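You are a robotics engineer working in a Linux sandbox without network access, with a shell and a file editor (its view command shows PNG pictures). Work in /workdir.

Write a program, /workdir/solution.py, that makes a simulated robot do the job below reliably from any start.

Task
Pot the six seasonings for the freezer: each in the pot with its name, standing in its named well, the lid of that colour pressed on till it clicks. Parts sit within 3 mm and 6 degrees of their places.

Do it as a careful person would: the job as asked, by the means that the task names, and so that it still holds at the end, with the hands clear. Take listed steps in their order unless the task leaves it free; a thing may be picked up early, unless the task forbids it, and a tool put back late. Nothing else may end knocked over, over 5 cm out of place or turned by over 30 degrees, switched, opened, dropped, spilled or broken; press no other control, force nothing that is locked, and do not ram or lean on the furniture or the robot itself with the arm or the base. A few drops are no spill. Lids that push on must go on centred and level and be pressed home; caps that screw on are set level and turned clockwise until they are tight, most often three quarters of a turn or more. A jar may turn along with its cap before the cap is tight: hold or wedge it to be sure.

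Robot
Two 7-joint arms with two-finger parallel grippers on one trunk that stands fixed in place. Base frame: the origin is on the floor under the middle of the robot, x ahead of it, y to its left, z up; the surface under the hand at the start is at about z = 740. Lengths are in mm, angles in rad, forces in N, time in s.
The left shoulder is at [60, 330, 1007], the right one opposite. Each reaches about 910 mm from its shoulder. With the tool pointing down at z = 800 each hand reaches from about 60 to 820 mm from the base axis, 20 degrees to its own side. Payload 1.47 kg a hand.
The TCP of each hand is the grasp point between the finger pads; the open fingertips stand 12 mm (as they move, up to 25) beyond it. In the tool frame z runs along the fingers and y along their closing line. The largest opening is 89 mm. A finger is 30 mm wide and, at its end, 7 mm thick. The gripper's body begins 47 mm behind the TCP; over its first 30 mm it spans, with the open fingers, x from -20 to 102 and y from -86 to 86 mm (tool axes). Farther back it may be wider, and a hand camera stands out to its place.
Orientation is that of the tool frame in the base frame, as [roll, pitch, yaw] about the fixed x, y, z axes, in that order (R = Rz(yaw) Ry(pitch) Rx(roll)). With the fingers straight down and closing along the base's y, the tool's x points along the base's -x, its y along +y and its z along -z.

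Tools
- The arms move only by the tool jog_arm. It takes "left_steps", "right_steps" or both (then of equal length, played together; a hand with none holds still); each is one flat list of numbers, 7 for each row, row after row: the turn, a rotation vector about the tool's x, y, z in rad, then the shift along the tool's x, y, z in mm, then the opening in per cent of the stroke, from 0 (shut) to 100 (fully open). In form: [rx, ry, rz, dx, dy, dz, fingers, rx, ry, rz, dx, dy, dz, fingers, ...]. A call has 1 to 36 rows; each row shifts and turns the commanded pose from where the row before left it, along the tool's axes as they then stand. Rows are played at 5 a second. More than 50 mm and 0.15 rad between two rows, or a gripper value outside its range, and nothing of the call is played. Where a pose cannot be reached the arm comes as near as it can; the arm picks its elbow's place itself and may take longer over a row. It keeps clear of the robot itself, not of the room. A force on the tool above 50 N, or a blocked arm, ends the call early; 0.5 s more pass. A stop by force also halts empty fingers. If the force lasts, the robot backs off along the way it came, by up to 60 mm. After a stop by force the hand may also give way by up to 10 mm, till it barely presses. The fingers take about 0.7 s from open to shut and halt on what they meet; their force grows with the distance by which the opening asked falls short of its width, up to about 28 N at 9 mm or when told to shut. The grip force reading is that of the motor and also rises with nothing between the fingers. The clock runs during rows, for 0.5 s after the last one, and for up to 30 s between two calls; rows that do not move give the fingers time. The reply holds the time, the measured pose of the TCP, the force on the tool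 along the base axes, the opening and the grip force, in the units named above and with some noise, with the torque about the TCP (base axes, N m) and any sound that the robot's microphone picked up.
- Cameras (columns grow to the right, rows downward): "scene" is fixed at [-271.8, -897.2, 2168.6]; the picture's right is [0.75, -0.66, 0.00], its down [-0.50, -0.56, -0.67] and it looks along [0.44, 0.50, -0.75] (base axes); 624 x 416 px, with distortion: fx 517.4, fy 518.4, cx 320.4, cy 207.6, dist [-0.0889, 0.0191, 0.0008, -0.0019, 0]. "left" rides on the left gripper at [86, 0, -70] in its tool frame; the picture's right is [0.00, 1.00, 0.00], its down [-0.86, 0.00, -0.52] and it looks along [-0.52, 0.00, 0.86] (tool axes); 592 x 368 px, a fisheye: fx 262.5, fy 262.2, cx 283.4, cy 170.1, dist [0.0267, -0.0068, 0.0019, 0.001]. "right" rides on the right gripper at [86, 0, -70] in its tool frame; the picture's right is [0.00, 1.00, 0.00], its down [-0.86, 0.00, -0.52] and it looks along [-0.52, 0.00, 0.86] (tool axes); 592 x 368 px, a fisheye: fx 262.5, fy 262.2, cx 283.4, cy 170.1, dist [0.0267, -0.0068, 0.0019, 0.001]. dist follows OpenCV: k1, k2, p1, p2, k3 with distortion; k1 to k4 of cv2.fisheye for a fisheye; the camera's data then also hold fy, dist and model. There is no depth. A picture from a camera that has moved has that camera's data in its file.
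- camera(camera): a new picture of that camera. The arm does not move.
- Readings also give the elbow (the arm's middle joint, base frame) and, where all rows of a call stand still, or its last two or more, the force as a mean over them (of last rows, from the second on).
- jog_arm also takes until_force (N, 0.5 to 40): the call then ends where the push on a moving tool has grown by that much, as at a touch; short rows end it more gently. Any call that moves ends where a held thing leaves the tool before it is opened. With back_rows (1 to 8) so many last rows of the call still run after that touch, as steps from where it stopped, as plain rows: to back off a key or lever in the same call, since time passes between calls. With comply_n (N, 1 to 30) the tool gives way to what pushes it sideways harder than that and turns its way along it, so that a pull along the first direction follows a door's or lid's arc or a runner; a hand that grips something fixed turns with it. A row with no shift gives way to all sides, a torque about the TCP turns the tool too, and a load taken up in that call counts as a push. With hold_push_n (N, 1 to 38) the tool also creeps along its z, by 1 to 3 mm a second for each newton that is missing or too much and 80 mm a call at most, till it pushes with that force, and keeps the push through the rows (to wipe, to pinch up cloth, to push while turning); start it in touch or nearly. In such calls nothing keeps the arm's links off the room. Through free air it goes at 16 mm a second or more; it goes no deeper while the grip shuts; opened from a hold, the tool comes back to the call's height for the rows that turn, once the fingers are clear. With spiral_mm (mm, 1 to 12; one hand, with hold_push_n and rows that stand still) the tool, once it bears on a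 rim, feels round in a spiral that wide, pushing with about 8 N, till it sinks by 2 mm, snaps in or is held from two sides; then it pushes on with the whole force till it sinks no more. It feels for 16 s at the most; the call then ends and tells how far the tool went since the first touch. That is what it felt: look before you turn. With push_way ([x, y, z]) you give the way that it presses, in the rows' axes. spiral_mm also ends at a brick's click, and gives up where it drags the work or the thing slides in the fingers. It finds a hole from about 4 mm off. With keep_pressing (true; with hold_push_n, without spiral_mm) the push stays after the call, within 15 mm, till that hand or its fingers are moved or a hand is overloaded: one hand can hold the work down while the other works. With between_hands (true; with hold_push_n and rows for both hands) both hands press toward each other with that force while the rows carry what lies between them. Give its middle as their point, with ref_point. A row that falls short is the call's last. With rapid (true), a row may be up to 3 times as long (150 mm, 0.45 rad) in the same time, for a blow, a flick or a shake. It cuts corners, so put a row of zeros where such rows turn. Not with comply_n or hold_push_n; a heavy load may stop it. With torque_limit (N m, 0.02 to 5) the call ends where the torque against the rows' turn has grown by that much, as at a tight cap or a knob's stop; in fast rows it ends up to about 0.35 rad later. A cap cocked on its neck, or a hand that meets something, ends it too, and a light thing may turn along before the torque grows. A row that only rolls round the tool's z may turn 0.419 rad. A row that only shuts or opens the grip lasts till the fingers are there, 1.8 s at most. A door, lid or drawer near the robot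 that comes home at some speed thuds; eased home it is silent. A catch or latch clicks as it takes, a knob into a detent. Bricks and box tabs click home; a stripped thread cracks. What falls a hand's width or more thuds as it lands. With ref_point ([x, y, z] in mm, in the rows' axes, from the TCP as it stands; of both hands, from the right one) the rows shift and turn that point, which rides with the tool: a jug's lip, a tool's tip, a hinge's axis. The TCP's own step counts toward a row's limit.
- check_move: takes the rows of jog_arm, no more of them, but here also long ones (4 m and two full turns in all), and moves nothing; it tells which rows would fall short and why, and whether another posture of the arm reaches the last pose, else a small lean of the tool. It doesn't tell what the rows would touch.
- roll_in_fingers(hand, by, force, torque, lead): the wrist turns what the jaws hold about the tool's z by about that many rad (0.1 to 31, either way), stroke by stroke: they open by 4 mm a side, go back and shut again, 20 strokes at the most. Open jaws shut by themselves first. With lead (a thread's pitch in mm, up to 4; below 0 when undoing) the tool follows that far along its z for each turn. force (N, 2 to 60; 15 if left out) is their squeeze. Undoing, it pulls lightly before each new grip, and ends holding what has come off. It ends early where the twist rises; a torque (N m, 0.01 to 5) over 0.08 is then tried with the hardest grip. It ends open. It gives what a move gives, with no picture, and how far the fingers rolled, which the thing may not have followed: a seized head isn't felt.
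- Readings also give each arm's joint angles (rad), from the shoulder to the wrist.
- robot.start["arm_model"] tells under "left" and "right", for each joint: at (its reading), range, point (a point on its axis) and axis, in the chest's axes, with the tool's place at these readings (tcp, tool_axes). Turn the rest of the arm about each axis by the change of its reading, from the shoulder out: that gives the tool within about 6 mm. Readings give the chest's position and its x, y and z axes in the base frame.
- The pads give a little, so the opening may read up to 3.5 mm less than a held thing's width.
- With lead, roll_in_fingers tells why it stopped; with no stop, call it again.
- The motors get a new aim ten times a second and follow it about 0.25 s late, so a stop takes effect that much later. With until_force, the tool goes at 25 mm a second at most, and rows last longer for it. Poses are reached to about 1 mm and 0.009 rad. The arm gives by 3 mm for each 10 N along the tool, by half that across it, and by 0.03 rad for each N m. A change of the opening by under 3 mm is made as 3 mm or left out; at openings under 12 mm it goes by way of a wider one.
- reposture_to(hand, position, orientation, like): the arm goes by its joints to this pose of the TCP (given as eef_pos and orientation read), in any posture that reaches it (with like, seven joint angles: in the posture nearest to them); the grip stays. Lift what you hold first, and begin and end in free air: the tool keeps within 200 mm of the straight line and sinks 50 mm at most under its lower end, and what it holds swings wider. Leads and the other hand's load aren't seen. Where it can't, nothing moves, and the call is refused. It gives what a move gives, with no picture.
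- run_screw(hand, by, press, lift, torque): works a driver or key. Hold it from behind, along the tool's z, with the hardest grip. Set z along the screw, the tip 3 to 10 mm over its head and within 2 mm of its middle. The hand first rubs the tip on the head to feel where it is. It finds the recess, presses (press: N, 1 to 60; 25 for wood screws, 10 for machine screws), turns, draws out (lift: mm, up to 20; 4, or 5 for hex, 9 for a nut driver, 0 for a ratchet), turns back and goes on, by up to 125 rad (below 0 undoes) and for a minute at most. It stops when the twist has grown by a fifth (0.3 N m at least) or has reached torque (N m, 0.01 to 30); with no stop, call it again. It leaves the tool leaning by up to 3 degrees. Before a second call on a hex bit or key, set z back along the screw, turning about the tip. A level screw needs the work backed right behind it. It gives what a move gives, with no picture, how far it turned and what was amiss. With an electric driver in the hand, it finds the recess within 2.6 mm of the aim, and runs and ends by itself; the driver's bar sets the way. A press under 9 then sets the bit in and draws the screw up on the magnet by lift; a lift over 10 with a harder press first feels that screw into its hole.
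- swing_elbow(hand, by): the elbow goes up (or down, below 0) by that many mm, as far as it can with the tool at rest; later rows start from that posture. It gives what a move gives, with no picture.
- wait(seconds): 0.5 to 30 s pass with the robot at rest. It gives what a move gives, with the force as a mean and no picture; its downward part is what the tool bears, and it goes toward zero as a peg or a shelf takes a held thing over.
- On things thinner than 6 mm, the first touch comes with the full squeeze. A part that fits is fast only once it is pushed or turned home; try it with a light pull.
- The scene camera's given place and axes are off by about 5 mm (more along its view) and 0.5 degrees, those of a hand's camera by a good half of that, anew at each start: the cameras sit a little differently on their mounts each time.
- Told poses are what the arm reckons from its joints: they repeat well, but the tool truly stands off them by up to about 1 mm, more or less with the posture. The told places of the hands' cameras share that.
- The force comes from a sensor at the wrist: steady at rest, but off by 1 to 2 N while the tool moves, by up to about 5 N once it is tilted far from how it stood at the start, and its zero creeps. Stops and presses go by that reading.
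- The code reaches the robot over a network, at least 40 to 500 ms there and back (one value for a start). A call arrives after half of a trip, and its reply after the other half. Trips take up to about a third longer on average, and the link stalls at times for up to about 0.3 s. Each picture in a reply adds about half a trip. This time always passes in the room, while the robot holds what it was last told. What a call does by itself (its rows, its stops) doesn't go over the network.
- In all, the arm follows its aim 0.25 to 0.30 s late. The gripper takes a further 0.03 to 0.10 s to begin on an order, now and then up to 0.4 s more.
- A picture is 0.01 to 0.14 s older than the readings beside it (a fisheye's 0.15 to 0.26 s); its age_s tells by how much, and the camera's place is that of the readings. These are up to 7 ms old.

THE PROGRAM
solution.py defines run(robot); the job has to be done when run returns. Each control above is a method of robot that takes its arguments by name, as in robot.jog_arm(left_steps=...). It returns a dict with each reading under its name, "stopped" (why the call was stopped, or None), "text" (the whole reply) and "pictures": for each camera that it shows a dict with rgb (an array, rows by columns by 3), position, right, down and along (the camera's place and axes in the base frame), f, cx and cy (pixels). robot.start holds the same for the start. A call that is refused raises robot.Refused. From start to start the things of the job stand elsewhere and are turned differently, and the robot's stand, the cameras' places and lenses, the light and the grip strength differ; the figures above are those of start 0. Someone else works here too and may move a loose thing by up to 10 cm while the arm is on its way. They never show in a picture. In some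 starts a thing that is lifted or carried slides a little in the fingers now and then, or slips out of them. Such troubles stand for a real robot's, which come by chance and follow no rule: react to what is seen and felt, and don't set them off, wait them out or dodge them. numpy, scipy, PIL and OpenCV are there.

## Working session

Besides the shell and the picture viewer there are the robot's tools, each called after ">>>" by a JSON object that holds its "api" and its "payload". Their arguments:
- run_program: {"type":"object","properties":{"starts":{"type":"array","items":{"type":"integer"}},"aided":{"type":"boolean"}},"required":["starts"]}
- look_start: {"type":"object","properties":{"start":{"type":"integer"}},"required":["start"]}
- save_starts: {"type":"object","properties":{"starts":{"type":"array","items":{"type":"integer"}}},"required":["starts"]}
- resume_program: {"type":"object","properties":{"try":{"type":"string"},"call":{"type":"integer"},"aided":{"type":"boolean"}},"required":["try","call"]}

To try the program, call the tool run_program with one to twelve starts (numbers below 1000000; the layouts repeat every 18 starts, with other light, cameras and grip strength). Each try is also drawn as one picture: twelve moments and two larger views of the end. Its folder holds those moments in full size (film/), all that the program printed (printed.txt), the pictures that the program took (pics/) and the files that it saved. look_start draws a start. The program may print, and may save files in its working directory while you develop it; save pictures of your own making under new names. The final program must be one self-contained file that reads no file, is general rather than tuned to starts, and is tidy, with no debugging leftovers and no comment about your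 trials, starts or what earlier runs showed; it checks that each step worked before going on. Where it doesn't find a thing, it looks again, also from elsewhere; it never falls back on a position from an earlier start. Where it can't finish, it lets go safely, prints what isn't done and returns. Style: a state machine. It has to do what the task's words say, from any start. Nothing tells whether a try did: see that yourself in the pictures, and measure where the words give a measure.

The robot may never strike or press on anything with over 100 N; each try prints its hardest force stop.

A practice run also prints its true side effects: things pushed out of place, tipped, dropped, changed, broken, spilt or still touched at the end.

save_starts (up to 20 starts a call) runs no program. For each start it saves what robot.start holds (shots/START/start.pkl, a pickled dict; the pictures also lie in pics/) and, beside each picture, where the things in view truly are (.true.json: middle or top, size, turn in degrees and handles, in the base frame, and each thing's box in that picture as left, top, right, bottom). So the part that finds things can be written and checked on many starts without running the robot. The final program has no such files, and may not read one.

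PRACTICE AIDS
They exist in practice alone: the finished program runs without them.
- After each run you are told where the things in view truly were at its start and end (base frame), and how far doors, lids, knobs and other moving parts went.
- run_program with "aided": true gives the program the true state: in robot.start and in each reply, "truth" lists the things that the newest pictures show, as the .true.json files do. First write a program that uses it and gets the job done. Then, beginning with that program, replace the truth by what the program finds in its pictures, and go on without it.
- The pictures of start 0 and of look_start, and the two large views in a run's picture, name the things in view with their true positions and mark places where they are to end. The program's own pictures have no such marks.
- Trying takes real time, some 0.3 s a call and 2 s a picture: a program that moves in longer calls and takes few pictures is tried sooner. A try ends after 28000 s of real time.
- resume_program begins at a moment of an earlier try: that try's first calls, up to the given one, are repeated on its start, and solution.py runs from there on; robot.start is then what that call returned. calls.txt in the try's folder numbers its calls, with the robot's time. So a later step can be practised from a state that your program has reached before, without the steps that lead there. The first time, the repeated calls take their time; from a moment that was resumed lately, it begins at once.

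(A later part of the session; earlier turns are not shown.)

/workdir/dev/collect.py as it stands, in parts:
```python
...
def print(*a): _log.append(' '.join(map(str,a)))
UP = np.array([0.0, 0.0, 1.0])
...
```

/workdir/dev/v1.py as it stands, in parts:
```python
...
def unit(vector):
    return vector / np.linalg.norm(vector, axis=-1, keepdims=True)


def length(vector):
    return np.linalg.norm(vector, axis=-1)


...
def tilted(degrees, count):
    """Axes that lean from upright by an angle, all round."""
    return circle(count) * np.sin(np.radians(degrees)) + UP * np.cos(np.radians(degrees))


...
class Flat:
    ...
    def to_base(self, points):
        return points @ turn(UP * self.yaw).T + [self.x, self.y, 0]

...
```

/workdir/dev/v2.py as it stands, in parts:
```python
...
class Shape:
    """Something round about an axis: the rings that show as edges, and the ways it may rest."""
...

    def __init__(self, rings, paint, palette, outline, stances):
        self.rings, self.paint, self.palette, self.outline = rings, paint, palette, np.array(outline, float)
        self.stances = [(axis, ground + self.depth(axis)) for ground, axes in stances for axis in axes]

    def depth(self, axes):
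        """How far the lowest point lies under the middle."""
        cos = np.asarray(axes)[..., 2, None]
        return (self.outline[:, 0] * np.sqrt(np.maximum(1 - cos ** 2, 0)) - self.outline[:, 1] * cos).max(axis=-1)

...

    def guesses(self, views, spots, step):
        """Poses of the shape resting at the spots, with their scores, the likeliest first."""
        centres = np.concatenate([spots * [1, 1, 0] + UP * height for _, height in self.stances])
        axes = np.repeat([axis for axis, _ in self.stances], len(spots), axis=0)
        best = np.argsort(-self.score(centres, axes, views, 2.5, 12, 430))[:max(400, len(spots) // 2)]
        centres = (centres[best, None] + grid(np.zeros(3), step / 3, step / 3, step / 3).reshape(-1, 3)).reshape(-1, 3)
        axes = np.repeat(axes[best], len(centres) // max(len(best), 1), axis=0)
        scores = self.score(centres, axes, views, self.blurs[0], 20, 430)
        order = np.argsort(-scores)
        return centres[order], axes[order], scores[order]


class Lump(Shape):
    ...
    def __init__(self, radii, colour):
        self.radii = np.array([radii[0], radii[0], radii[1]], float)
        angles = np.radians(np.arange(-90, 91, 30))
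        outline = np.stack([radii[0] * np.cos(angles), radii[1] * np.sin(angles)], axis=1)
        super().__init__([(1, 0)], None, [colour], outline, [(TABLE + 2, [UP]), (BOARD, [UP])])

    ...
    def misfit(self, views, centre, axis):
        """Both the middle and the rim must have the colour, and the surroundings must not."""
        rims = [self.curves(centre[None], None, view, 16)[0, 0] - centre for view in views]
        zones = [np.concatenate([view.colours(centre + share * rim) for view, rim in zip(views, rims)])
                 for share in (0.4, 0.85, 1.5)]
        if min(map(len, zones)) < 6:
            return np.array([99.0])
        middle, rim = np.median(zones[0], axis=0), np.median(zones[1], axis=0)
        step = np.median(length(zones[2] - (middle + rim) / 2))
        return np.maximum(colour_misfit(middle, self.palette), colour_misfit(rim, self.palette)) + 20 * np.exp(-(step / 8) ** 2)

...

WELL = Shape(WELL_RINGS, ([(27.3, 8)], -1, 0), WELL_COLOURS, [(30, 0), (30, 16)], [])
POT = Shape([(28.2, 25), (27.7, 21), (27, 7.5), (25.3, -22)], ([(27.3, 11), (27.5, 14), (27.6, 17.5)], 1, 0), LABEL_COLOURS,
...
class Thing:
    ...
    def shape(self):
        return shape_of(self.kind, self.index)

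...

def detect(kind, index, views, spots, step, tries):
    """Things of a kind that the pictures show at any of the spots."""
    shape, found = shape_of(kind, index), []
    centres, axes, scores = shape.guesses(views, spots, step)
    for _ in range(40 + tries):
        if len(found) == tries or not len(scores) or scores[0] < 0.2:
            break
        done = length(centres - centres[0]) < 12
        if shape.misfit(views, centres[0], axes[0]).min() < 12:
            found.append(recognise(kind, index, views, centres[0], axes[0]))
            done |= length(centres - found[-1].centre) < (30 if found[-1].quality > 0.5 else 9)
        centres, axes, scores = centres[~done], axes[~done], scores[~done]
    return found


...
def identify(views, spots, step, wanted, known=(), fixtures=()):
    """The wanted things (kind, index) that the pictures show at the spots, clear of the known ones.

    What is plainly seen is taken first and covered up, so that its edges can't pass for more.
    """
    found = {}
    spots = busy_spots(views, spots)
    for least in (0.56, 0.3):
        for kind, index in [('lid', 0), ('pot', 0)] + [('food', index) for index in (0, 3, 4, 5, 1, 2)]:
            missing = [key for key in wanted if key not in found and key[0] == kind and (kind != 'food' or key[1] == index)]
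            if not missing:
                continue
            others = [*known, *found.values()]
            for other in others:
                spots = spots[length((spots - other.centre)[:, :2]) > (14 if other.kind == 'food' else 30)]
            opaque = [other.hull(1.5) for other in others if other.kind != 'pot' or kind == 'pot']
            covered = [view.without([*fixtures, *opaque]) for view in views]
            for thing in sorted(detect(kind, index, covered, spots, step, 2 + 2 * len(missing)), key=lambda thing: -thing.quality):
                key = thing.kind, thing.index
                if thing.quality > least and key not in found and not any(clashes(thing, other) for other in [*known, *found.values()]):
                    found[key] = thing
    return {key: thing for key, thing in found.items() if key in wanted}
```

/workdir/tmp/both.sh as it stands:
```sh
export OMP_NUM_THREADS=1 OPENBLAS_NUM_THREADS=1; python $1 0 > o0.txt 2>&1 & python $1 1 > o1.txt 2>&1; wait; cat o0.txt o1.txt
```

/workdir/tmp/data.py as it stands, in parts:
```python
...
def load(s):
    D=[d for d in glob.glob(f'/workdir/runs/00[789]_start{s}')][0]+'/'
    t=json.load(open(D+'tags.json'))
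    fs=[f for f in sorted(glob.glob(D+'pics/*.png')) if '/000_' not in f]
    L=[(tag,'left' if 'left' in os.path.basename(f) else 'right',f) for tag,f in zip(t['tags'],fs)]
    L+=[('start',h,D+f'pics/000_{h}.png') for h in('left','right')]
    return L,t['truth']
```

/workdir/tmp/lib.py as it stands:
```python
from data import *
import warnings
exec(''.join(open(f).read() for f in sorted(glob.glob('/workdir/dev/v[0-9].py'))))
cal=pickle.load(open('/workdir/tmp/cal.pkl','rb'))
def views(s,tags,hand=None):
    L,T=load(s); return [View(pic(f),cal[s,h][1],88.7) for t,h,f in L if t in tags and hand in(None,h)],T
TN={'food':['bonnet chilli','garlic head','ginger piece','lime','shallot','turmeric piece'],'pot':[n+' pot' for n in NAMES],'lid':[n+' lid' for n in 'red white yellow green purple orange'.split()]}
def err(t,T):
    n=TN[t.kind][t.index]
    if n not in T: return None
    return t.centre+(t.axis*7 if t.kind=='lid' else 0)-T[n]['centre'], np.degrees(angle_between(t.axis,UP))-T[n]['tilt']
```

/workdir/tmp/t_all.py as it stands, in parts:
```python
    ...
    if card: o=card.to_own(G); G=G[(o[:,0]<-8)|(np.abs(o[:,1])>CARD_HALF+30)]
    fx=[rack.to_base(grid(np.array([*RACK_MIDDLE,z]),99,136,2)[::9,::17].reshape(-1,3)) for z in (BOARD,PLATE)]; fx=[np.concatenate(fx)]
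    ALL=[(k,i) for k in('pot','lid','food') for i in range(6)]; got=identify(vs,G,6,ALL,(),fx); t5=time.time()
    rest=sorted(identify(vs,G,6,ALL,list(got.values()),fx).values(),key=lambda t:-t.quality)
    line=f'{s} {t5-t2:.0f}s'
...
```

```bash
cd /workdir; python - <<'E'
s=open('dev/v2.py').read()
s=s.replace("step = np.median(length(zones[2] - (middle + rim) / 2))","step = np.median(length(zones[2] - middle))")
s=s.replace('''    def __init__(self, rings, paint, palette, outline, stances):
        self.rings, self.paint, self.palette, self.outline = rings, paint, palette, np.array(outline, float)
        self.stances = [(axis, ground + self.depth(axis)) for ground, axes in stances for axis in axes]
''','''    def __init__(self, rings, paint, palette, outline, leaning=(), fallen=()):
        self.rings, self.paint, self.palette, self.outline = rings, paint, palette, np.array(outline, float)
        self.usual = [(BOARD, UP)] + [(TABLE, axis) for axis in [UP, *leaning]]
        self.fallen = [(ground, axis) for ground in (TABLE, BOARD) for axis in fallen]
''')
s=s.replace('''    def guesses(self, views, spots, step):''','''    def guesses(self, views, spots, step, stances):''')
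s=s.replace("UP * height for _, height in self.stances])","UP * (ground + self.depth(axis)) for ground, axis in stances])").replace("[axis for axis, _ in self.stances]","[axis for _, axis in stances]")
s=s.replace(", outline, [(TABLE + 2, [UP]), (BOARD, [UP])])",", outline)")
a=s.index("WELL = Shape"); b=s.index("FOODS = ")
s=s[:a]+'''class Cup(Shape):
    """A pot: its rings, and the two sides of its wall as they are seen."""

    def curves(self, centres, axes, view, count):
        side = unit(np.cross(axes, view.pos - centres) + 1e-9)
        radii, heights = np.linspace(*self.outline, count // 2).T
        radii, heights = np.concatenate([radii, -radii[::-1]]), np.concatenate([heights, heights[::-1]])
        walls = centres[:, None] + side[:, None] * radii[:, None] + axes[:, None] * heights[:, None]
        return np.concatenate([super().curves(centres, axes, view, count), walls[:, None].astype(np.float32)], axis=1)


WELL = Shape(WELL_RINGS, ([(27.3, 8)], -1, 0), WELL_COLOURS, [(30, 0), (30, 16)])
POT = Cup([(28.2, 25), (27.7, 21), (27, 7.5), (25.3, -22)], ([(27.3, 11), (27.5, 14), (27.6, 17.5)], 1, 0), LABEL_COLOURS,
          [(25, -25), (28, 25)], [*tilted(15, 6), *tilted(29, 12)], [*tilted(87, 24), -UP])
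LID = Shape([(29, 0), (10, 21)], ([(17, 1), (24, 1)], 0, 1), LID_COLOURS,
            [(25, -7), (29, -1), (10, 21)], [*tilted(17, 6), *tilted(33, 12)])
'''+s[b:]
s=s.replace("def detect(kind, index, views, spots, step, tries):","def detect(kind, index, views, spots, step, tries, any_way):").replace("shape.guesses(views, spots, step)","shape.guesses(views, spots, step, shape.usual + shape.fallen * any_way)")
s=s.replace("for least in (0.56, 0.3):","for least, any_way in ((0.5, False), (0.3, True)):").replace("2 + 2 * len(missing))","2 + 2 * len(missing), any_way)")
open('dev/v2.py','w').write(s)
s=open('tmp/t_all.py').read()
s=s.replace("fx=[np.concatenate(fx)]","fx=[np.concatenate(fx)]+[card.to_base(np.array([[h*np.sin(CARD_LEAN)-5,y,TABLE+h*np.cos(CARD_LEAN)] for h in (0,100,200) for y in (y0,y0+53)])) for y0 in np.arange(-212,212,53)]")
s=s.replace("    rest=sorted(","    rest=[] if len(sys.argv)>2 else sorted(")
open('tmp/t_all.py','w').write(s)
E
cd tmp; bash both.sh t_all.py
```

```text
0 21s 0.58 0.49 0.60 0.68 0.71 0.63 | 0.82 0.78 0.73 0.77(!6) 0.65 0.76 | 0.68 0.55 0.57 0.66 0.64(!6) 0.67 | []
2 12s 0.59 0.51 0.62 0.71 0.73 0.63 | 0.79 0.91 0.68 0.89 0.73 0.82 | 0.68 0.66 0.59 0.66 0.62 0.40 | []
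4 13s 0.63 0.61 0.56 0.72 0.55 0.64 | 0.80 0.82 0.89 0.79 0.75 0.82 | 0.69 0.69 0.50 0.68 0.62 0.69 | [('garlic', 0.45, [114.0, -125.0, 751.0])]
6 19s 0.62 0.52 0.61 0.49 0.65 0.55 | 0.68 0.89 0.82 0.76(!5) 0.84 0.79 | 0.68 0.65 0.52 0.66 0.64(!5) 0.44 | [('garlic', 0.36, [113.0, -127.0, 757.0])]
8 16s 0.64 0.51 0.53 0.67 0.58 0.58 | 0.80 0.73 0.80 0.81 0.66 0.72 | 0.68 0.67 0.54 0.66 0.63 0.52 | []
10 13s 0.62 0.55 0.58 0.64 0.64 0.58 | 0.58 0.73 0.63 0.73 0.66 0.72 | 0.67 0.61 0.59 0.67 0.65(!5) 0.65 | []
12 11s 0.71 0.63 0.66 0.62 0.73 0.70 | 0.78 0.76 0.76 0.78 0.78 0.77 | 0.68 0.68 0.60 0.65 0.65 0.67 | []
14 12s 0.61 0.54 0.61 0.68 0.72 0.65 | 0.88 0.80 0.79 0.79 0.78 0.77 | 0.69 0.56(!5) 0.58 0.67 0.65(!5) 0.68 | [('garlic', 0.31, [113.0, 230.0, 751.0])]
16 19s 0.66 0.45 0.61 0.68 0.68 0.66 | 0.85 0.85 0.77 0.83 0.84 0.71 | 0.67 0.63 0.65 0.65 0.64 0.67 | []
1 15s 0.62 0.59 0.55 0.66 0.63 0.67 | 0.84 0.74 0.74 0.67 0.68 0.74 | 0.69 0.62(!6) 0.45 0.67 0.65 0.67 | [('ginger', 0.33, [113.0, 228.0, 755.0])]
3 14s 0.61 0.55 0.54 0.66 0.57 0.63 | 0.63 0.81 0.83 0.73 0.77 0.68 | 0.66 0.67 0.53 0.67 0.64 0.62 | [('garlic', 0.43, [112.0, -125.0, 759.0])]
5 14s 0.63 0.54 0.59 0.65 0.65 0.58 | 0.89 0.96 0.83 0.87 0.84 0.81 | 0.69 0.66 0.60 0.69 0.66 0.42 | [('garlic', 0.36, [113.0, 231.0, 756.0])]
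7 20s 0.71 0.63 0.66 0.34 0.67 0.68 | 0.80 0.83 0.77 0.70 0.84 0.72 | 0.68 0.54 0.65 0.67 0.64 0.61 | [('garlic', 0.33, [111.0, -125.0, 758.0])]
9 25s 0.63 0.41 0.59 0.66 0.67 0.63 | 0.83 0.86 0.69 0.81 0.77 0.74 | 0.68 0.64 0.59 0.68 0.66 0.68 | [('garlic', 0.51, [213.0, -59.0, 767.0])]
11 16s 0.60 0.51 0.58 0.64 0.56 0.59 | 0.80 0.74 0.61 0.75 0.85 0.61 | 0.67 0.53 0.58 0.58 0.58(!5) 0.68 | []
13 20s 0.53 0.47 0.54 0.59 0.52 0.63 | 0.78 0.89 0.81 0.75 0.63 0.77 | 0.69 0.59 0.53 0.66 0.65(!5) 0.56 | [('garlic', 0.3, [114.0, -128.0, 751.0])]
15 19s 0.67 0.61 0.67 0.58 0.46 0.69 | 0.82 0.79 0.76 0.86 0.77 0.77 | 0.69 0.63 0.58 0.68 0.63 0.68 | [('garlic', 0.52, [112.0, -125.0, 759.0])]
17 12s 0.62 0.50 0.58 0.64 0.63 0.52 | 0.88 0.79 0.77 0.77 0.80 0.80 | 0.68 0.69 0.55 0.69 0.65(!5) 0.56 | [('garlic', 0.31, [114.0, -126.0, 750.0])]
```

```bash
cd /workdir; cat runs/005_start0/printed.txt | cut -c1-330 | tail -12; python - <<'E'
import pickle
d=pickle.load(open('shots/0/start.pkl','rb'))
print(d.keys()); print(d['text'][-600:]); m=d['arm_model']['left']
print(m if not isinstance(m,dict) else '\n'.join(f'{k}: {v}' for k,v in m.items()))
print({k:(type(v).__name__) for k,v in d['pictures']['left'].items()})
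E
grep -h "^    " runs/00[89]*/log.txt | grep -v "every row" | cut -c1-260 | head -8; grep -h "hand" runs/00[89]*/log.txt | grep -v "^    " | cut -c1-250 | head -5; grep -h refused runs/00[89]*/log.txt | head -3
```

```text
look right [('chilli pot', [536.0, 134.0, 793.0], 0), ('bonnet chilli', [534.0, 129.0, 785.0], 0), ('red lid', [537.0, 135.0, 827.0], 0)]
fingers right t 94.8 [536.5, 134.5, 848.3] [3.138, 0.003, -3.136] F [-5.4, -5.7, 20.8] T [-0.09, 0.13, 0.01] w 19.6 27.3 None []
look right [('chilli pot', [536.0, 134.0, 793.0], 1), ('bonnet chilli', [534.0, 129.0, 785.0], 1), ('red lid', [537.0, 135.0, 827.0], 1)]
fingers right t 96.6 [536.0, 134.3, 847.5] [3.14, 0.005, -3.135] F [-8.1, -7.9, 25.4] T [-0.22, 0.13, 0.02] w 19.6 27.9 None ['heard: snap']
look right [('chilli pot', [536.0, 134.0, 793.0], 1), ('bonnet chilli', [534.0, 129.0, 785.0], 1), ('red lid', [537.0, 134.0, 826.0], 1)]
fingers right t 98.4 [536.3, 134.5, 847.5] [3.14, 0.007, -3.137] F [-10.7, -10.6, 31.9] T [-0.3, 0.19, 0.02] w 19.6 27.8 None []
look right [('chilli pot', [536.0, 134.0, 793.0], 1), ('bonnet chilli', [534.0, 129.0, 785.0], 1), ('red lid', [537.0, 135.0, 826.0], 1)]
fingers right t 100.8 [536.6, 134.3, 848.2] [-3.141, 0.005, -3.136] F [0.1, -0.3, 0.1] T [0.05, 0.01, 0.02] w 35.6 0.0 None []
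go [535.5 133.  900. ] right t 102.0 [534.7, 131.6, 875.9] [-3.14, -0.005, 3.138] F [0.0, -0.4, 0.4] T [0.07, 0.01, 0.02] w 35.6 0.0 None []
look right [('chilli pot', [536.0, 134.0, 793.0], 0), ('bonnet chilli', [534.0, 129.0, 786.0], 0), ('red lid', [536.0, 134.0, 826.0], 0)]
go [445.5 133.  870. ] right t 103.9 [445.5, 133.1, 869.7] [3.139, 0.599, 3.141] F [0.1, -0.2, -0.1] T [0.04, 0.0, 0.04] w 35.6 0.1 None []
look right [('chilli pot', [536.0, 134.0, 793.0], 0), ('bonnet chilli', [534.0, 129.0, 786.0], 0), ('red lid', [536.0, 134.0, 826.0], 0)]
dict_keys(['stopped', 'text', 't', 'left_eef_pos', 'left_orientation', 'left_contact_force', 'left_torque', 'left_width', 'left_grip_force', 'left_joint angles', 'left_elbow', 'right_eef_pos', 'right_orientation', 'right_contact_force', 'right_torque', 'right_width', 'right_grip_force', 'right_joint angles', 'right_elbow', 'chest position', 'chest axes', 'pictures', 'arm_model'])
ct_force: [0.0, 0.0, 0.0]
left_torque: [0.0, 0.0, 0.0]
left_width: 88.7
left_grip_force: 0.0
left_joint angles: [1.356, -0.37, -0.942, 2.119, -0.312, 1.262, -2.595]
left_elbow: [84.9, 415.0, 1291.1]
right_eef_pos: [433.9, -161.5, 1050.6]
right_orientation: [3.141, 0.0, -3.142]
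right_contact_force: [0.0, 0.0, 0.0]
right_torque: [0.0, 0.0, 0.0]
right_width: 88.7
right_grip_force: 0.1
right_joint angles: [1.492, -0.412, -0.89, 2.037, -0.323, 1.384, -2.433]
right_elbow: [93.8, -420.0, 1289.1]
chest position: [0.0, -0.0, 1007.0]
chest axes: [[1.0, 0.0004, 0.0], [-0.0004, 1.0, 0.0], [0.0, 0.0, 1.0]]
at: [1.35577, -0.37036, -0.9423, 2.11883, -0.31206, 1.2624, -2.59583]
range: [[-3.05433, 3.05433], [-2.02458, 2.05949], [-3.05433, 3.05433], [-0.05236, 3.15905], [-3.05433, 3.05433], [-1.65806, 3.10669], [-3.05433, 3.05433]]
point: [[60.0, 330.0, 0.0], [60.0, 330.0, 0.0], [37.4, 433.6, 273.1], [85.0, 414.6, 284.3], [395.5, 254.1, 250.4], [395.5, 254.1, 250.4], [460.5, 214.7, 153.4]]
axis: [[0.0, 0.0, -1.0], [0.977, 0.2134, 0.0], [0.0772, -0.3536, -0.9322], [0.4135, 0.8622, -0.2928], [-0.8146, 0.4939, 0.3041], [0.5184, 0.8552, -0.0004], [0.0007, 0.0001, 1.0]]
slides: [False, False, False, False, False, False, False]
tcp: [460.4, 214.7, 3.6]
tool_axes: [[-1.0, -0.0009, 0.0007], [-0.0009, 1.0, -0.0001], [-0.0007, -0.0001, -1.0]]
{'position': 'ndarray', 'right': 'ndarray', 'down': 'ndarray', 'along': 'ndarray', 'f': 'float', 'cx': 'float', 'cy': 'float', 'fy': 'float', 'dist': 'ndarray', 'model': 'str', 'age_s': 'float', 'rgb': 'ndarray'}
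```

```bash
cd /workdir; ls; ls dev tmp runs; cat dev/v1.py
```

```text
dev
pics
runs
shots
solution.py
start0
tmp
dev:
collect.py
v1.py
v2.py

runs:
002_start0
003_start0
004_start0
005_start0
006_start0
007_start0
007_start1
007_start2
008_start10
008_start3
008_start4
008_start5
008_start6
008_start7
008_start8
008_start9
009_start11
009_start12
009_start13
009_start14
009_start15
009_start16
009_start17

tmp:
a.png
b.png
band.pkl
both.sh
c.png
cal.pkl
cal0.npy
cam.py
cols.pkl
crop.py
data.py
exp_base.py
fit0.py
found0.pkl
found1.pkl
geo.py
geo2.py
lib.py
m0.png
m1.png
m2.png
mo.py
mont.py
o0.txt
o1.txt
poses0.pkl
poses1.pkl
pots0.pkl
t_all.py
t_band.py
t_busy.py
t_card.py
t_col.py
t_col2.py
t_dbg.py
t_edge.py
t_gin.py
t_ortho.py
t_pal.py
t_pot.py
t_rack.py
truth.py
up.py
v_left.png
v_right.png
v_scene.png
"""Pot six seasonings: pots into their wells, seasonings into the pots, lids pressed on.

Everything is found in the hand cameras' pictures, by fitting the parts' round outlines to
edges and naming them by colour. Lengths are in mm, angles in rad, in the base frame.
"""
import copy
import itertools
from dataclasses import dataclass

import cv2
import numpy as np
from scipy.spatial.transform import Rotation

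UP = np.array([0.0, 0.0, 1.0])
NAMES = ('chilli', 'garlic', 'ginger', 'lime', 'shallot', 'turmeric')

# The work place. Wells are listed in the order of NAMES, in the rack's own axes.
TABLE, BOARD, PLATE, WELL_TOP = 740.0, 752.0, 768.0, 784.0
BOARD_HALF = np.array([165.0, 430.0])
RACK_MIDDLE, RACK_HALF = np.array([-4.6, 0.0]), np.array([98.0, 135.0])
WELL_GRID = np.array([(x, y, 0.0) for x in (47, -47) for y in (88, 0, -88)])
WELL_RINGS = [(30.0, 16.0), (30.0, 0.0), (27.0, 0.0)]
CARD_HALF, CARD_LEAN = 212.0, 0.49

# Colours in the order of NAMES, as CIE lightness, chroma and hue in degrees.
WELL_COLOURS = [(36, 46, 34), (55, 6, 90), (58, 52, 85), (38, 34, 136), (31, 29, -46), (47, 51, 52)]
LABEL_COLOURS = [(41, 53, 40), (63, 9, 85), (58, 55, 84), (48, 44, 128), (35, 25, -22), (56, 57, 58)]
LID_COLOURS = [(48, 67, 34), (92, 3, 90), (83, 70, 95), (59, 54, 138), (45, 54, -47), (65, 64, 60)]
FOOD_COLOURS = [(40, 63, 36), (76, 12, 80), (48, 36, 66), (49, 52, 123), (27, 25, 24), (49, 62, 54)]
FOOD_RADII = [(17, 14), (17, 15), (15, 11), (17.5, 17), (16.5, 16.5), (14, 9.5)]

# A hand camera's place and axes in the tool frame, and how far it may sit off them.
CAMERA_PLACE = np.array([86.0, 0.0, -70.0])
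CAMERA_AXES = np.array([[0, -0.8559, -0.5171], [1, 0, 0], [0, -0.5171, 0.8559]])
MOUNT_SPREAD = np.array([2.5, 2.5, 5.0, 0.004, 0.004, 0.004])
CONTRASTS = np.array([[0.35, 0.35, 0.35], [1.4, 0, -1.4], [0.8, -1.6, 0.8]], np.float32)


# ---------------------------------------------------------------- geometry

def turn(vector):
    return Rotation.from_rotvec(vector).as_matrix()


def unit(vector):
    return vector / np.linalg.norm(vector, axis=-1, keepdims=True)


def length(vector):
    return np.linalg.norm(vector, axis=-1)


def angle_between(first, second):
    return float(np.arccos(np.clip(first @ second, -1, 1)))


def circle(count):
    angles = np.arange(count) * 2 * np.pi / count
    return np.stack([np.cos(angles), np.sin(angles), 0 * angles], axis=1)


def tilted(degrees, count):
    """Axes that lean from upright by an angle, all round."""
    return circle(count) * np.sin(np.radians(degrees)) + UP * np.cos(np.radians(degrees))


def across(axes):
    """Two unit vectors square to each axis."""
    first = unit(np.cross(axes, [0.6, 0.48, 0.64]) + 1e-9)
    return first, np.cross(axes, first)


def grid(centre, half_x, half_y, step):
    xs, ys = np.arange(-half_x, half_x + 1, step), np.arange(-half_y, half_y + 1, step)
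    return centre + np.stack([*np.meshgrid(xs, ys, indexing='ij'), np.zeros((len(xs), len(ys)))], axis=-1)


def ring_points(rings, centres, axes, count):
    """Points of rings (radius, height) round poses: poses x rings x count x 3."""
    frames = np.stack([*across(axes), axes], axis=1).astype(np.float32)
    local = np.concatenate([circle(count) * radius + UP * height for radius, height in rings]).astype(np.float32)
    return (local @ frames + centres[:, None].astype(np.float32)).reshape(len(centres), len(rings), count, 3)


@dataclass
class Flat:
    """The place and turn of something that stands level."""
    x: float
    y: float
    yaw: float

    def to_base(self, points):
        return points @ turn(UP * self.yaw).T + [self.x, self.y, 0]

    def to_own(self, points):
        return (points - [self.x, self.y, 0]) @ turn(UP * self.yaw)


def finger_reach(width):
    """How far the fingertips stand beyond the TCP at an opening."""
    return float(np.interp(width, [18, 35, 56, 72, 89], [25, 24.3, 21.6, 17.8, 12]))


def finger_boxes(width):
    """The fingers and their links as boxes (low corner, high corner) in the tool frame."""
    tip, half = finger_reach(width), width / 2
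    boxes = []
    for thick, back, front in ((7, 18, 0), (15, 50, 18), (42, 80, 46)):
        boxes.append(((-15, half, tip - back), (15, half + thick, tip - front)))
        boxes.append(((-15, -half - thick, tip - back), (15, -half, tip - front)))
    return np.array(boxes, float)


def climb(score, start, spread, blurs, crowd=64):
    """Maximise score(trials, blur) by an evolution strategy, from blurred to sharp pictures."""
    random = np.random.default_rng(0)
    mean, shape = np.array(start, float), np.diag(np.square(spread))
    weights = np.log(crowd // 5 + 0.5) - np.log(np.arange(1, crowd // 5 + 1))
    weights /= weights.sum()
    for blur in blurs:
        steps = random.standard_normal((crowd // 2, len(mean))) @ np.linalg.cholesky(shape).T
        steps = np.concatenate([steps, -steps])
        best = steps[np.argsort(-score(mean + steps, blur))[:len(weights)]]
        mean = mean + weights @ best
        shape = 0.5 * shape + 0.5 * (best.T * weights) @ best
    return mean, float(score(mean[None], blurs[-1])[0])


# ---------------------------------------------------------------- pictures

def sample(image, spots):
    """The image's values at pixels given as column + 1j * row."""
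    flat = np.zeros(-(-(spots.size + 1) // 512) * 512, np.complex64)
    flat[:spots.size] = spots.ravel()
    values = cv2.remap(image, flat.view(np.float32).reshape(-1, 512, 2), None, cv2.INTER_LINEAR)
    return values.reshape(-1, *image.shape[2:])[:spots.size].reshape(spots.shape + image.shape[2:])


class View:
    """A hand camera's picture with its pose, its lens, its colours and its oriented edges."""

    def __init__(self, picture, mount, width):
        self.lens = picture
        told = Rotation.from_matrix(np.array([picture[key] for key in ('right', 'down', 'along')]).T).as_matrix()
        self.tool_rot = told @ CAMERA_AXES.T
        self.tool_pos = picture['position'] - self.tool_rot @ CAMERA_PLACE
        self.pos, self.rot = picture['position'] + told @ mount[:3], told @ turn(mount[3:])
        rgb = picture['rgb'].astype(np.float32)
        self.lab = cv2.cvtColor(rgb / 255, cv2.COLOR_RGB2Lab)
        self.free = self.unhidden(width)
        smooth = cv2.GaussianBlur(rgb @ CONTRASTS.T, (0, 0), 0.6)
        slope = (cv2.Scharr(smooth, cv2.CV_32F, 1, 0) + 1j * cv2.Scharr(smooth, cv2.CV_32F, 0, 1)) / 32
        doubled = (slope ** 2).sum(axis=2)
        power = np.abs(doubled) + 1e-6
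        strength = power ** 1.5 / (power + 25)
        doubled *= self.free * strength / power / (cv2.GaussianBlur(strength, (0, 0), 2.0) + 5)
        self.edge_maps = {0: np.dstack([doubled.real, doubled.imag, self.free]).astype(np.float32)}
        self.busy = cv2.GaussianBlur(np.dstack([np.abs(doubled), self.free]).astype(np.float32), (0, 0), 14)

    def unhidden(self, width):
        """1 where the picture shows the room, 0 on the gripper and outside the lens."""
        rows, cols = np.indices(self.lab.shape[:2])
        down, right = (rows - self.lens['cy']) / self.lens['fy'], (cols - self.lens['cx']) / self.lens['f']
        free = ((down < 0.56) & (np.hypot(down, right) < 1.08)).astype(np.uint8)
        for low, high in finger_boxes(width):
            corners = np.array(list(itertools.product(*zip(low - 1, high + 1))))
            self.blank(free, self.tool_pos + corners @ self.tool_rot.T)
        return cv2.erode(free, np.ones((3, 3), np.uint8), borderValue=0).astype(np.float32)

    def blank(self, image, points):
        spots = self.project(points.reshape(-1, 3))
        cv2.fillConvexPoly(image, cv2.convexHull(np.stack([spots.real, spots.imag], 1).round().astype(np.int32)), (0, 0, 0))

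    def without(self, bodies):
        """This view with the parts left out that some bodies (clouds of points) cover."""
        view, free = copy.copy(self), self.free.copy()
        for body in bodies:
            if (unit(body.reshape(-1, 3) - self.pos) @ self.rot[:, 2]).min() > 0.1:
                self.blank(free, body)
        view.free, view.edge_maps = free, {0: self.edge_maps[0] * free[..., None]}
        return view

    def project(self, points):
        """Pixels, as column + 1j * row, of points in the base frame."""
        x, y, z = self.rot.T.astype(np.float32) @ (points.reshape(-1, 3) - self.pos.astype(np.float32)).astype(np.float32).T
        radius = np.sqrt(x * x + y * y) + 1e-6
        angle = np.arctan2(radius, z)
        square = angle * angle
        k1, k2, k3, k4 = (float(k) for k in self.lens['dist'][:4])
        scale = angle * (1 + square * (k1 + square * (k2 + square * (k3 + square * k4)))) / radius
        spots = np.empty(len(x), np.complex64)
        spots.real = self.lens['f'] * scale * x + (self.lens['cx'] - 0.5)
        spots.imag = self.lens['fy'] * scale * y + (self.lens['cy'] - 0.5)
        return spots.reshape(points.shape[:-1])

    def shows(self, points, within=430):
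        """Which points are in the picture, near enough and not behind the gripper."""
        return (sample(self.free, self.project(points)) > 0.5) & (length(points - self.pos) < within)

    def colours(self, points):
        return sample(self.lab, self.project(points))[self.shows(points)]

    def support(self, curves, blur):
        """Mean edge strength along closed curves, and the share of them that is in sight."""
        if blur not in self.edge_maps:
            self.edge_maps[blur] = cv2.GaussianBlur(self.edge_maps[0], (0, 0), blur)
        spots = self.project(curves)
        way = np.square(np.roll(spots, 1, axis=-1) - np.roll(spots, -1, axis=-1))
        found = sample(self.edge_maps[blur], spots)
        along = -(found[..., 0] * way.real + found[..., 1] * way.imag) / (np.abs(way) + 1e-9)
        return along.mean(axis=(-1, -2)), found[..., 2].mean(axis=(-1, -2))


def purest(pixels):
    """The middle colour of the third of the pixels that haze, glare and print have paled least."""
    away = np.hypot(pixels[:, 1] - 5, pixels[:, 2] - 18)
    return np.median(pixels[away >= np.percentile(away, 65)], axis=0)


def colour_misfit(colour, palette):
    """Squared distance, in usual deviations, of a colour from each of a palette."""
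    light, a, b = colour
    lights, chromas, hues = np.array(palette, float).T
    turned = (a + 1j * b) * np.exp(-1j * np.radians(hues))
    lit = chromas * (light + 16) / (lights + 16)
    paler = turned.real - np.clip(turned.real, np.minimum(chromas, lit), np.maximum(chromas, lit))
    return ((light - lights) / 15) ** 2 + (paler / (5 + 0.06 * chromas)) ** 2 + (turned.imag / (3.5 + 0.03 * chromas)) ** 2


def top_view(views, spots):
    """The mean colour that the pictures show at level spots, and where any of them does."""
    total = seen = 0
    for view in views:
        weight = view.shows(spots, 480)[..., None]
        total, seen = total + sample(view.lab, view.project(spots)) * weight, seen + weight
    return (total / np.maximum(seen, 1)).astype(np.float32), seen[..., 0] > 0


def turned_image(image, yaw):
    middle = (np.array(image.shape[1::-1]) - 1) / 2
    return cv2.warpAffine(image, cv2.getRotationMatrix2D(tuple(middle), -np.degrees(yaw), 1), image.shape[1::-1])


# ---------------------------------------------------------------- rack, board and card

def well_places(rack):
    return rack.to_base(WELL_GRID + UP * PLATE)


def search_rack(views, centre, half_x, half_y):
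    """The rack's pose that shows six rings of the right colours best, or None."""
    step = 3
    spots = grid(np.array([*centre, PLATE]), half_x, half_y, step)
    rings = WELL.score(spots.reshape(-1, 3), UP, views, 1.5, 16, 600).reshape(spots.shape[:2])
    rings = np.sqrt(np.maximum(rings, 0)).astype(np.float32)
    best, rack = 0.5, None
    for yaw in np.radians(np.arange(-90, 90, 1.5)):
        total = sum(cv2.warpAffine(rings, np.array([[1, 0, -y / step], [0, 1, -x / step]]), rings.shape[::-1])
                    for x, y, _ in WELL_GRID @ turn(UP * yaw).T) / len(WELL_GRID)
        peak = np.unravel_index(total.argmax(), total.shape)
        if total[peak] > best:
            best, rack = total[peak], Flat(*spots[peak][:2], yaw)
    return rack


def right_way_round(rack, views):
    """The rack as found or turned by half a turn, whichever has each well's colour in its place."""
    misfits = np.array([WELL.misfit(views, place, UP) for place in well_places(rack)]).clip(max=25)
    if np.trace(misfits) <= np.trace(misfits[::-1]):
        return rack
    return Flat(rack.x, rack.y, rack.yaw + np.pi)


def fit_rack(rack, views, mount_spread):
    """Fit the rack's pose, and the camera's error of place and turn, to the wells' rings."""
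    rings = ring_points(WELL_RINGS, WELL_GRID + UP * PLATE, np.tile(UP, (len(WELL_GRID), 1)), 20).reshape(-1, 3)

    def score(trials, blur):
        points = rings @ turn(trials[:, 2:3] * UP).transpose(0, 2, 1) + np.insert(trials[:, :2], 2, 0, axis=1)[:, None]
        total = seen = 0
        for view in views:
            local = ((points - view.pos) @ view.rot - trials[:, None, 3:6]) @ turn(trials[:, 6:])
            strength, sight = view.support((local @ view.rot.T + view.pos).reshape(len(trials), -1, 20, 3), blur)
            total, seen = total + strength, seen + sight
        return total / (seen + 0.1) - 0.001 * np.square(trials[:, 3:] / mount_spread).sum(axis=1)

    start = [rack.x, rack.y, rack.yaw, *np.zeros(6)]
    best, fit = climb(score, start, [5, 5, 0.02, *mount_spread], [3] * 8 + [1.5] * 8 + [0] * 24, 100)
    return Flat(*best[:3]), best[3:], fit


def find_board(views, rack):
    """The board's pose, from the steps in lightness at its four edges."""
    centre, step = np.array([rack.x + 30, rack.y, BOARD]), 2
    colours, seen = top_view(views, grid(centre, 320, 600, step))
    sure = cv2.erode(seen.astype(np.uint8), np.ones((5, 5), np.uint8))
    slopes = [np.tanh(slope / 2) * sure for slope in np.gradient(colours[..., 0])]
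    best = (-np.inf, None)
    for yaw in np.radians(np.arange(-15, 15.1, 0.25)):
        profiles = turned_image(slopes[0], yaw)[:, 110:-110].mean(axis=1), turned_image(slopes[1], yaw)[95:-95].mean(axis=0)
        pairs = [profile[:-int(half)] - profile[int(half):] for profile, half in zip(profiles, 2 * BOARD_HALF / step)]
        offset = [(pair.argmax() - (len(pair) - 1) / 2) * step for pair in pairs]
        if sum(pair.max() for pair in pairs) > best[0]:
            best = sum(pair.max() for pair in pairs), Flat(*Flat(*centre[:2], yaw).to_base(np.array([*offset, 0]))[:2], yaw)
    return best[1]


def find_card(views, board):
    """The middle and turn of the lower edge of the pale card behind the board, or None."""
    step, best = 3, (0.12, None)
    for yaw in board.yaw + np.radians(np.arange(-14, 14.1, 2)):
        frame = Flat(*board.to_base(np.array([BOARD_HALF[0] + 90, 0, 0]))[:2], yaw)
        spots = frame.to_base(grid(UP * TABLE, 150, 720, step))
        colours, seen = top_view(views, spots)
        paleness = np.tanh((1.5 + 0.27 * colours[..., 0] - np.hypot(colours[..., 1], colours[..., 2])) / 3) * seen
        strips = cv2.blur(paleness.astype(np.float32), (int(2 * CARD_HALF / step), 5))
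        edge = (strips[6:] - np.maximum(strips[:-6], -0.5) - 0.5) * (board.to_own(spots[3:-3])[..., 0] > BOARD_HALF[0])
        peak = np.unravel_index(edge.argmax(), edge.shape)
        if edge[peak] > best[0]:
            best = edge[peak], Flat(*spots[3:-3][peak][:2], yaw)
    return best[1]
```

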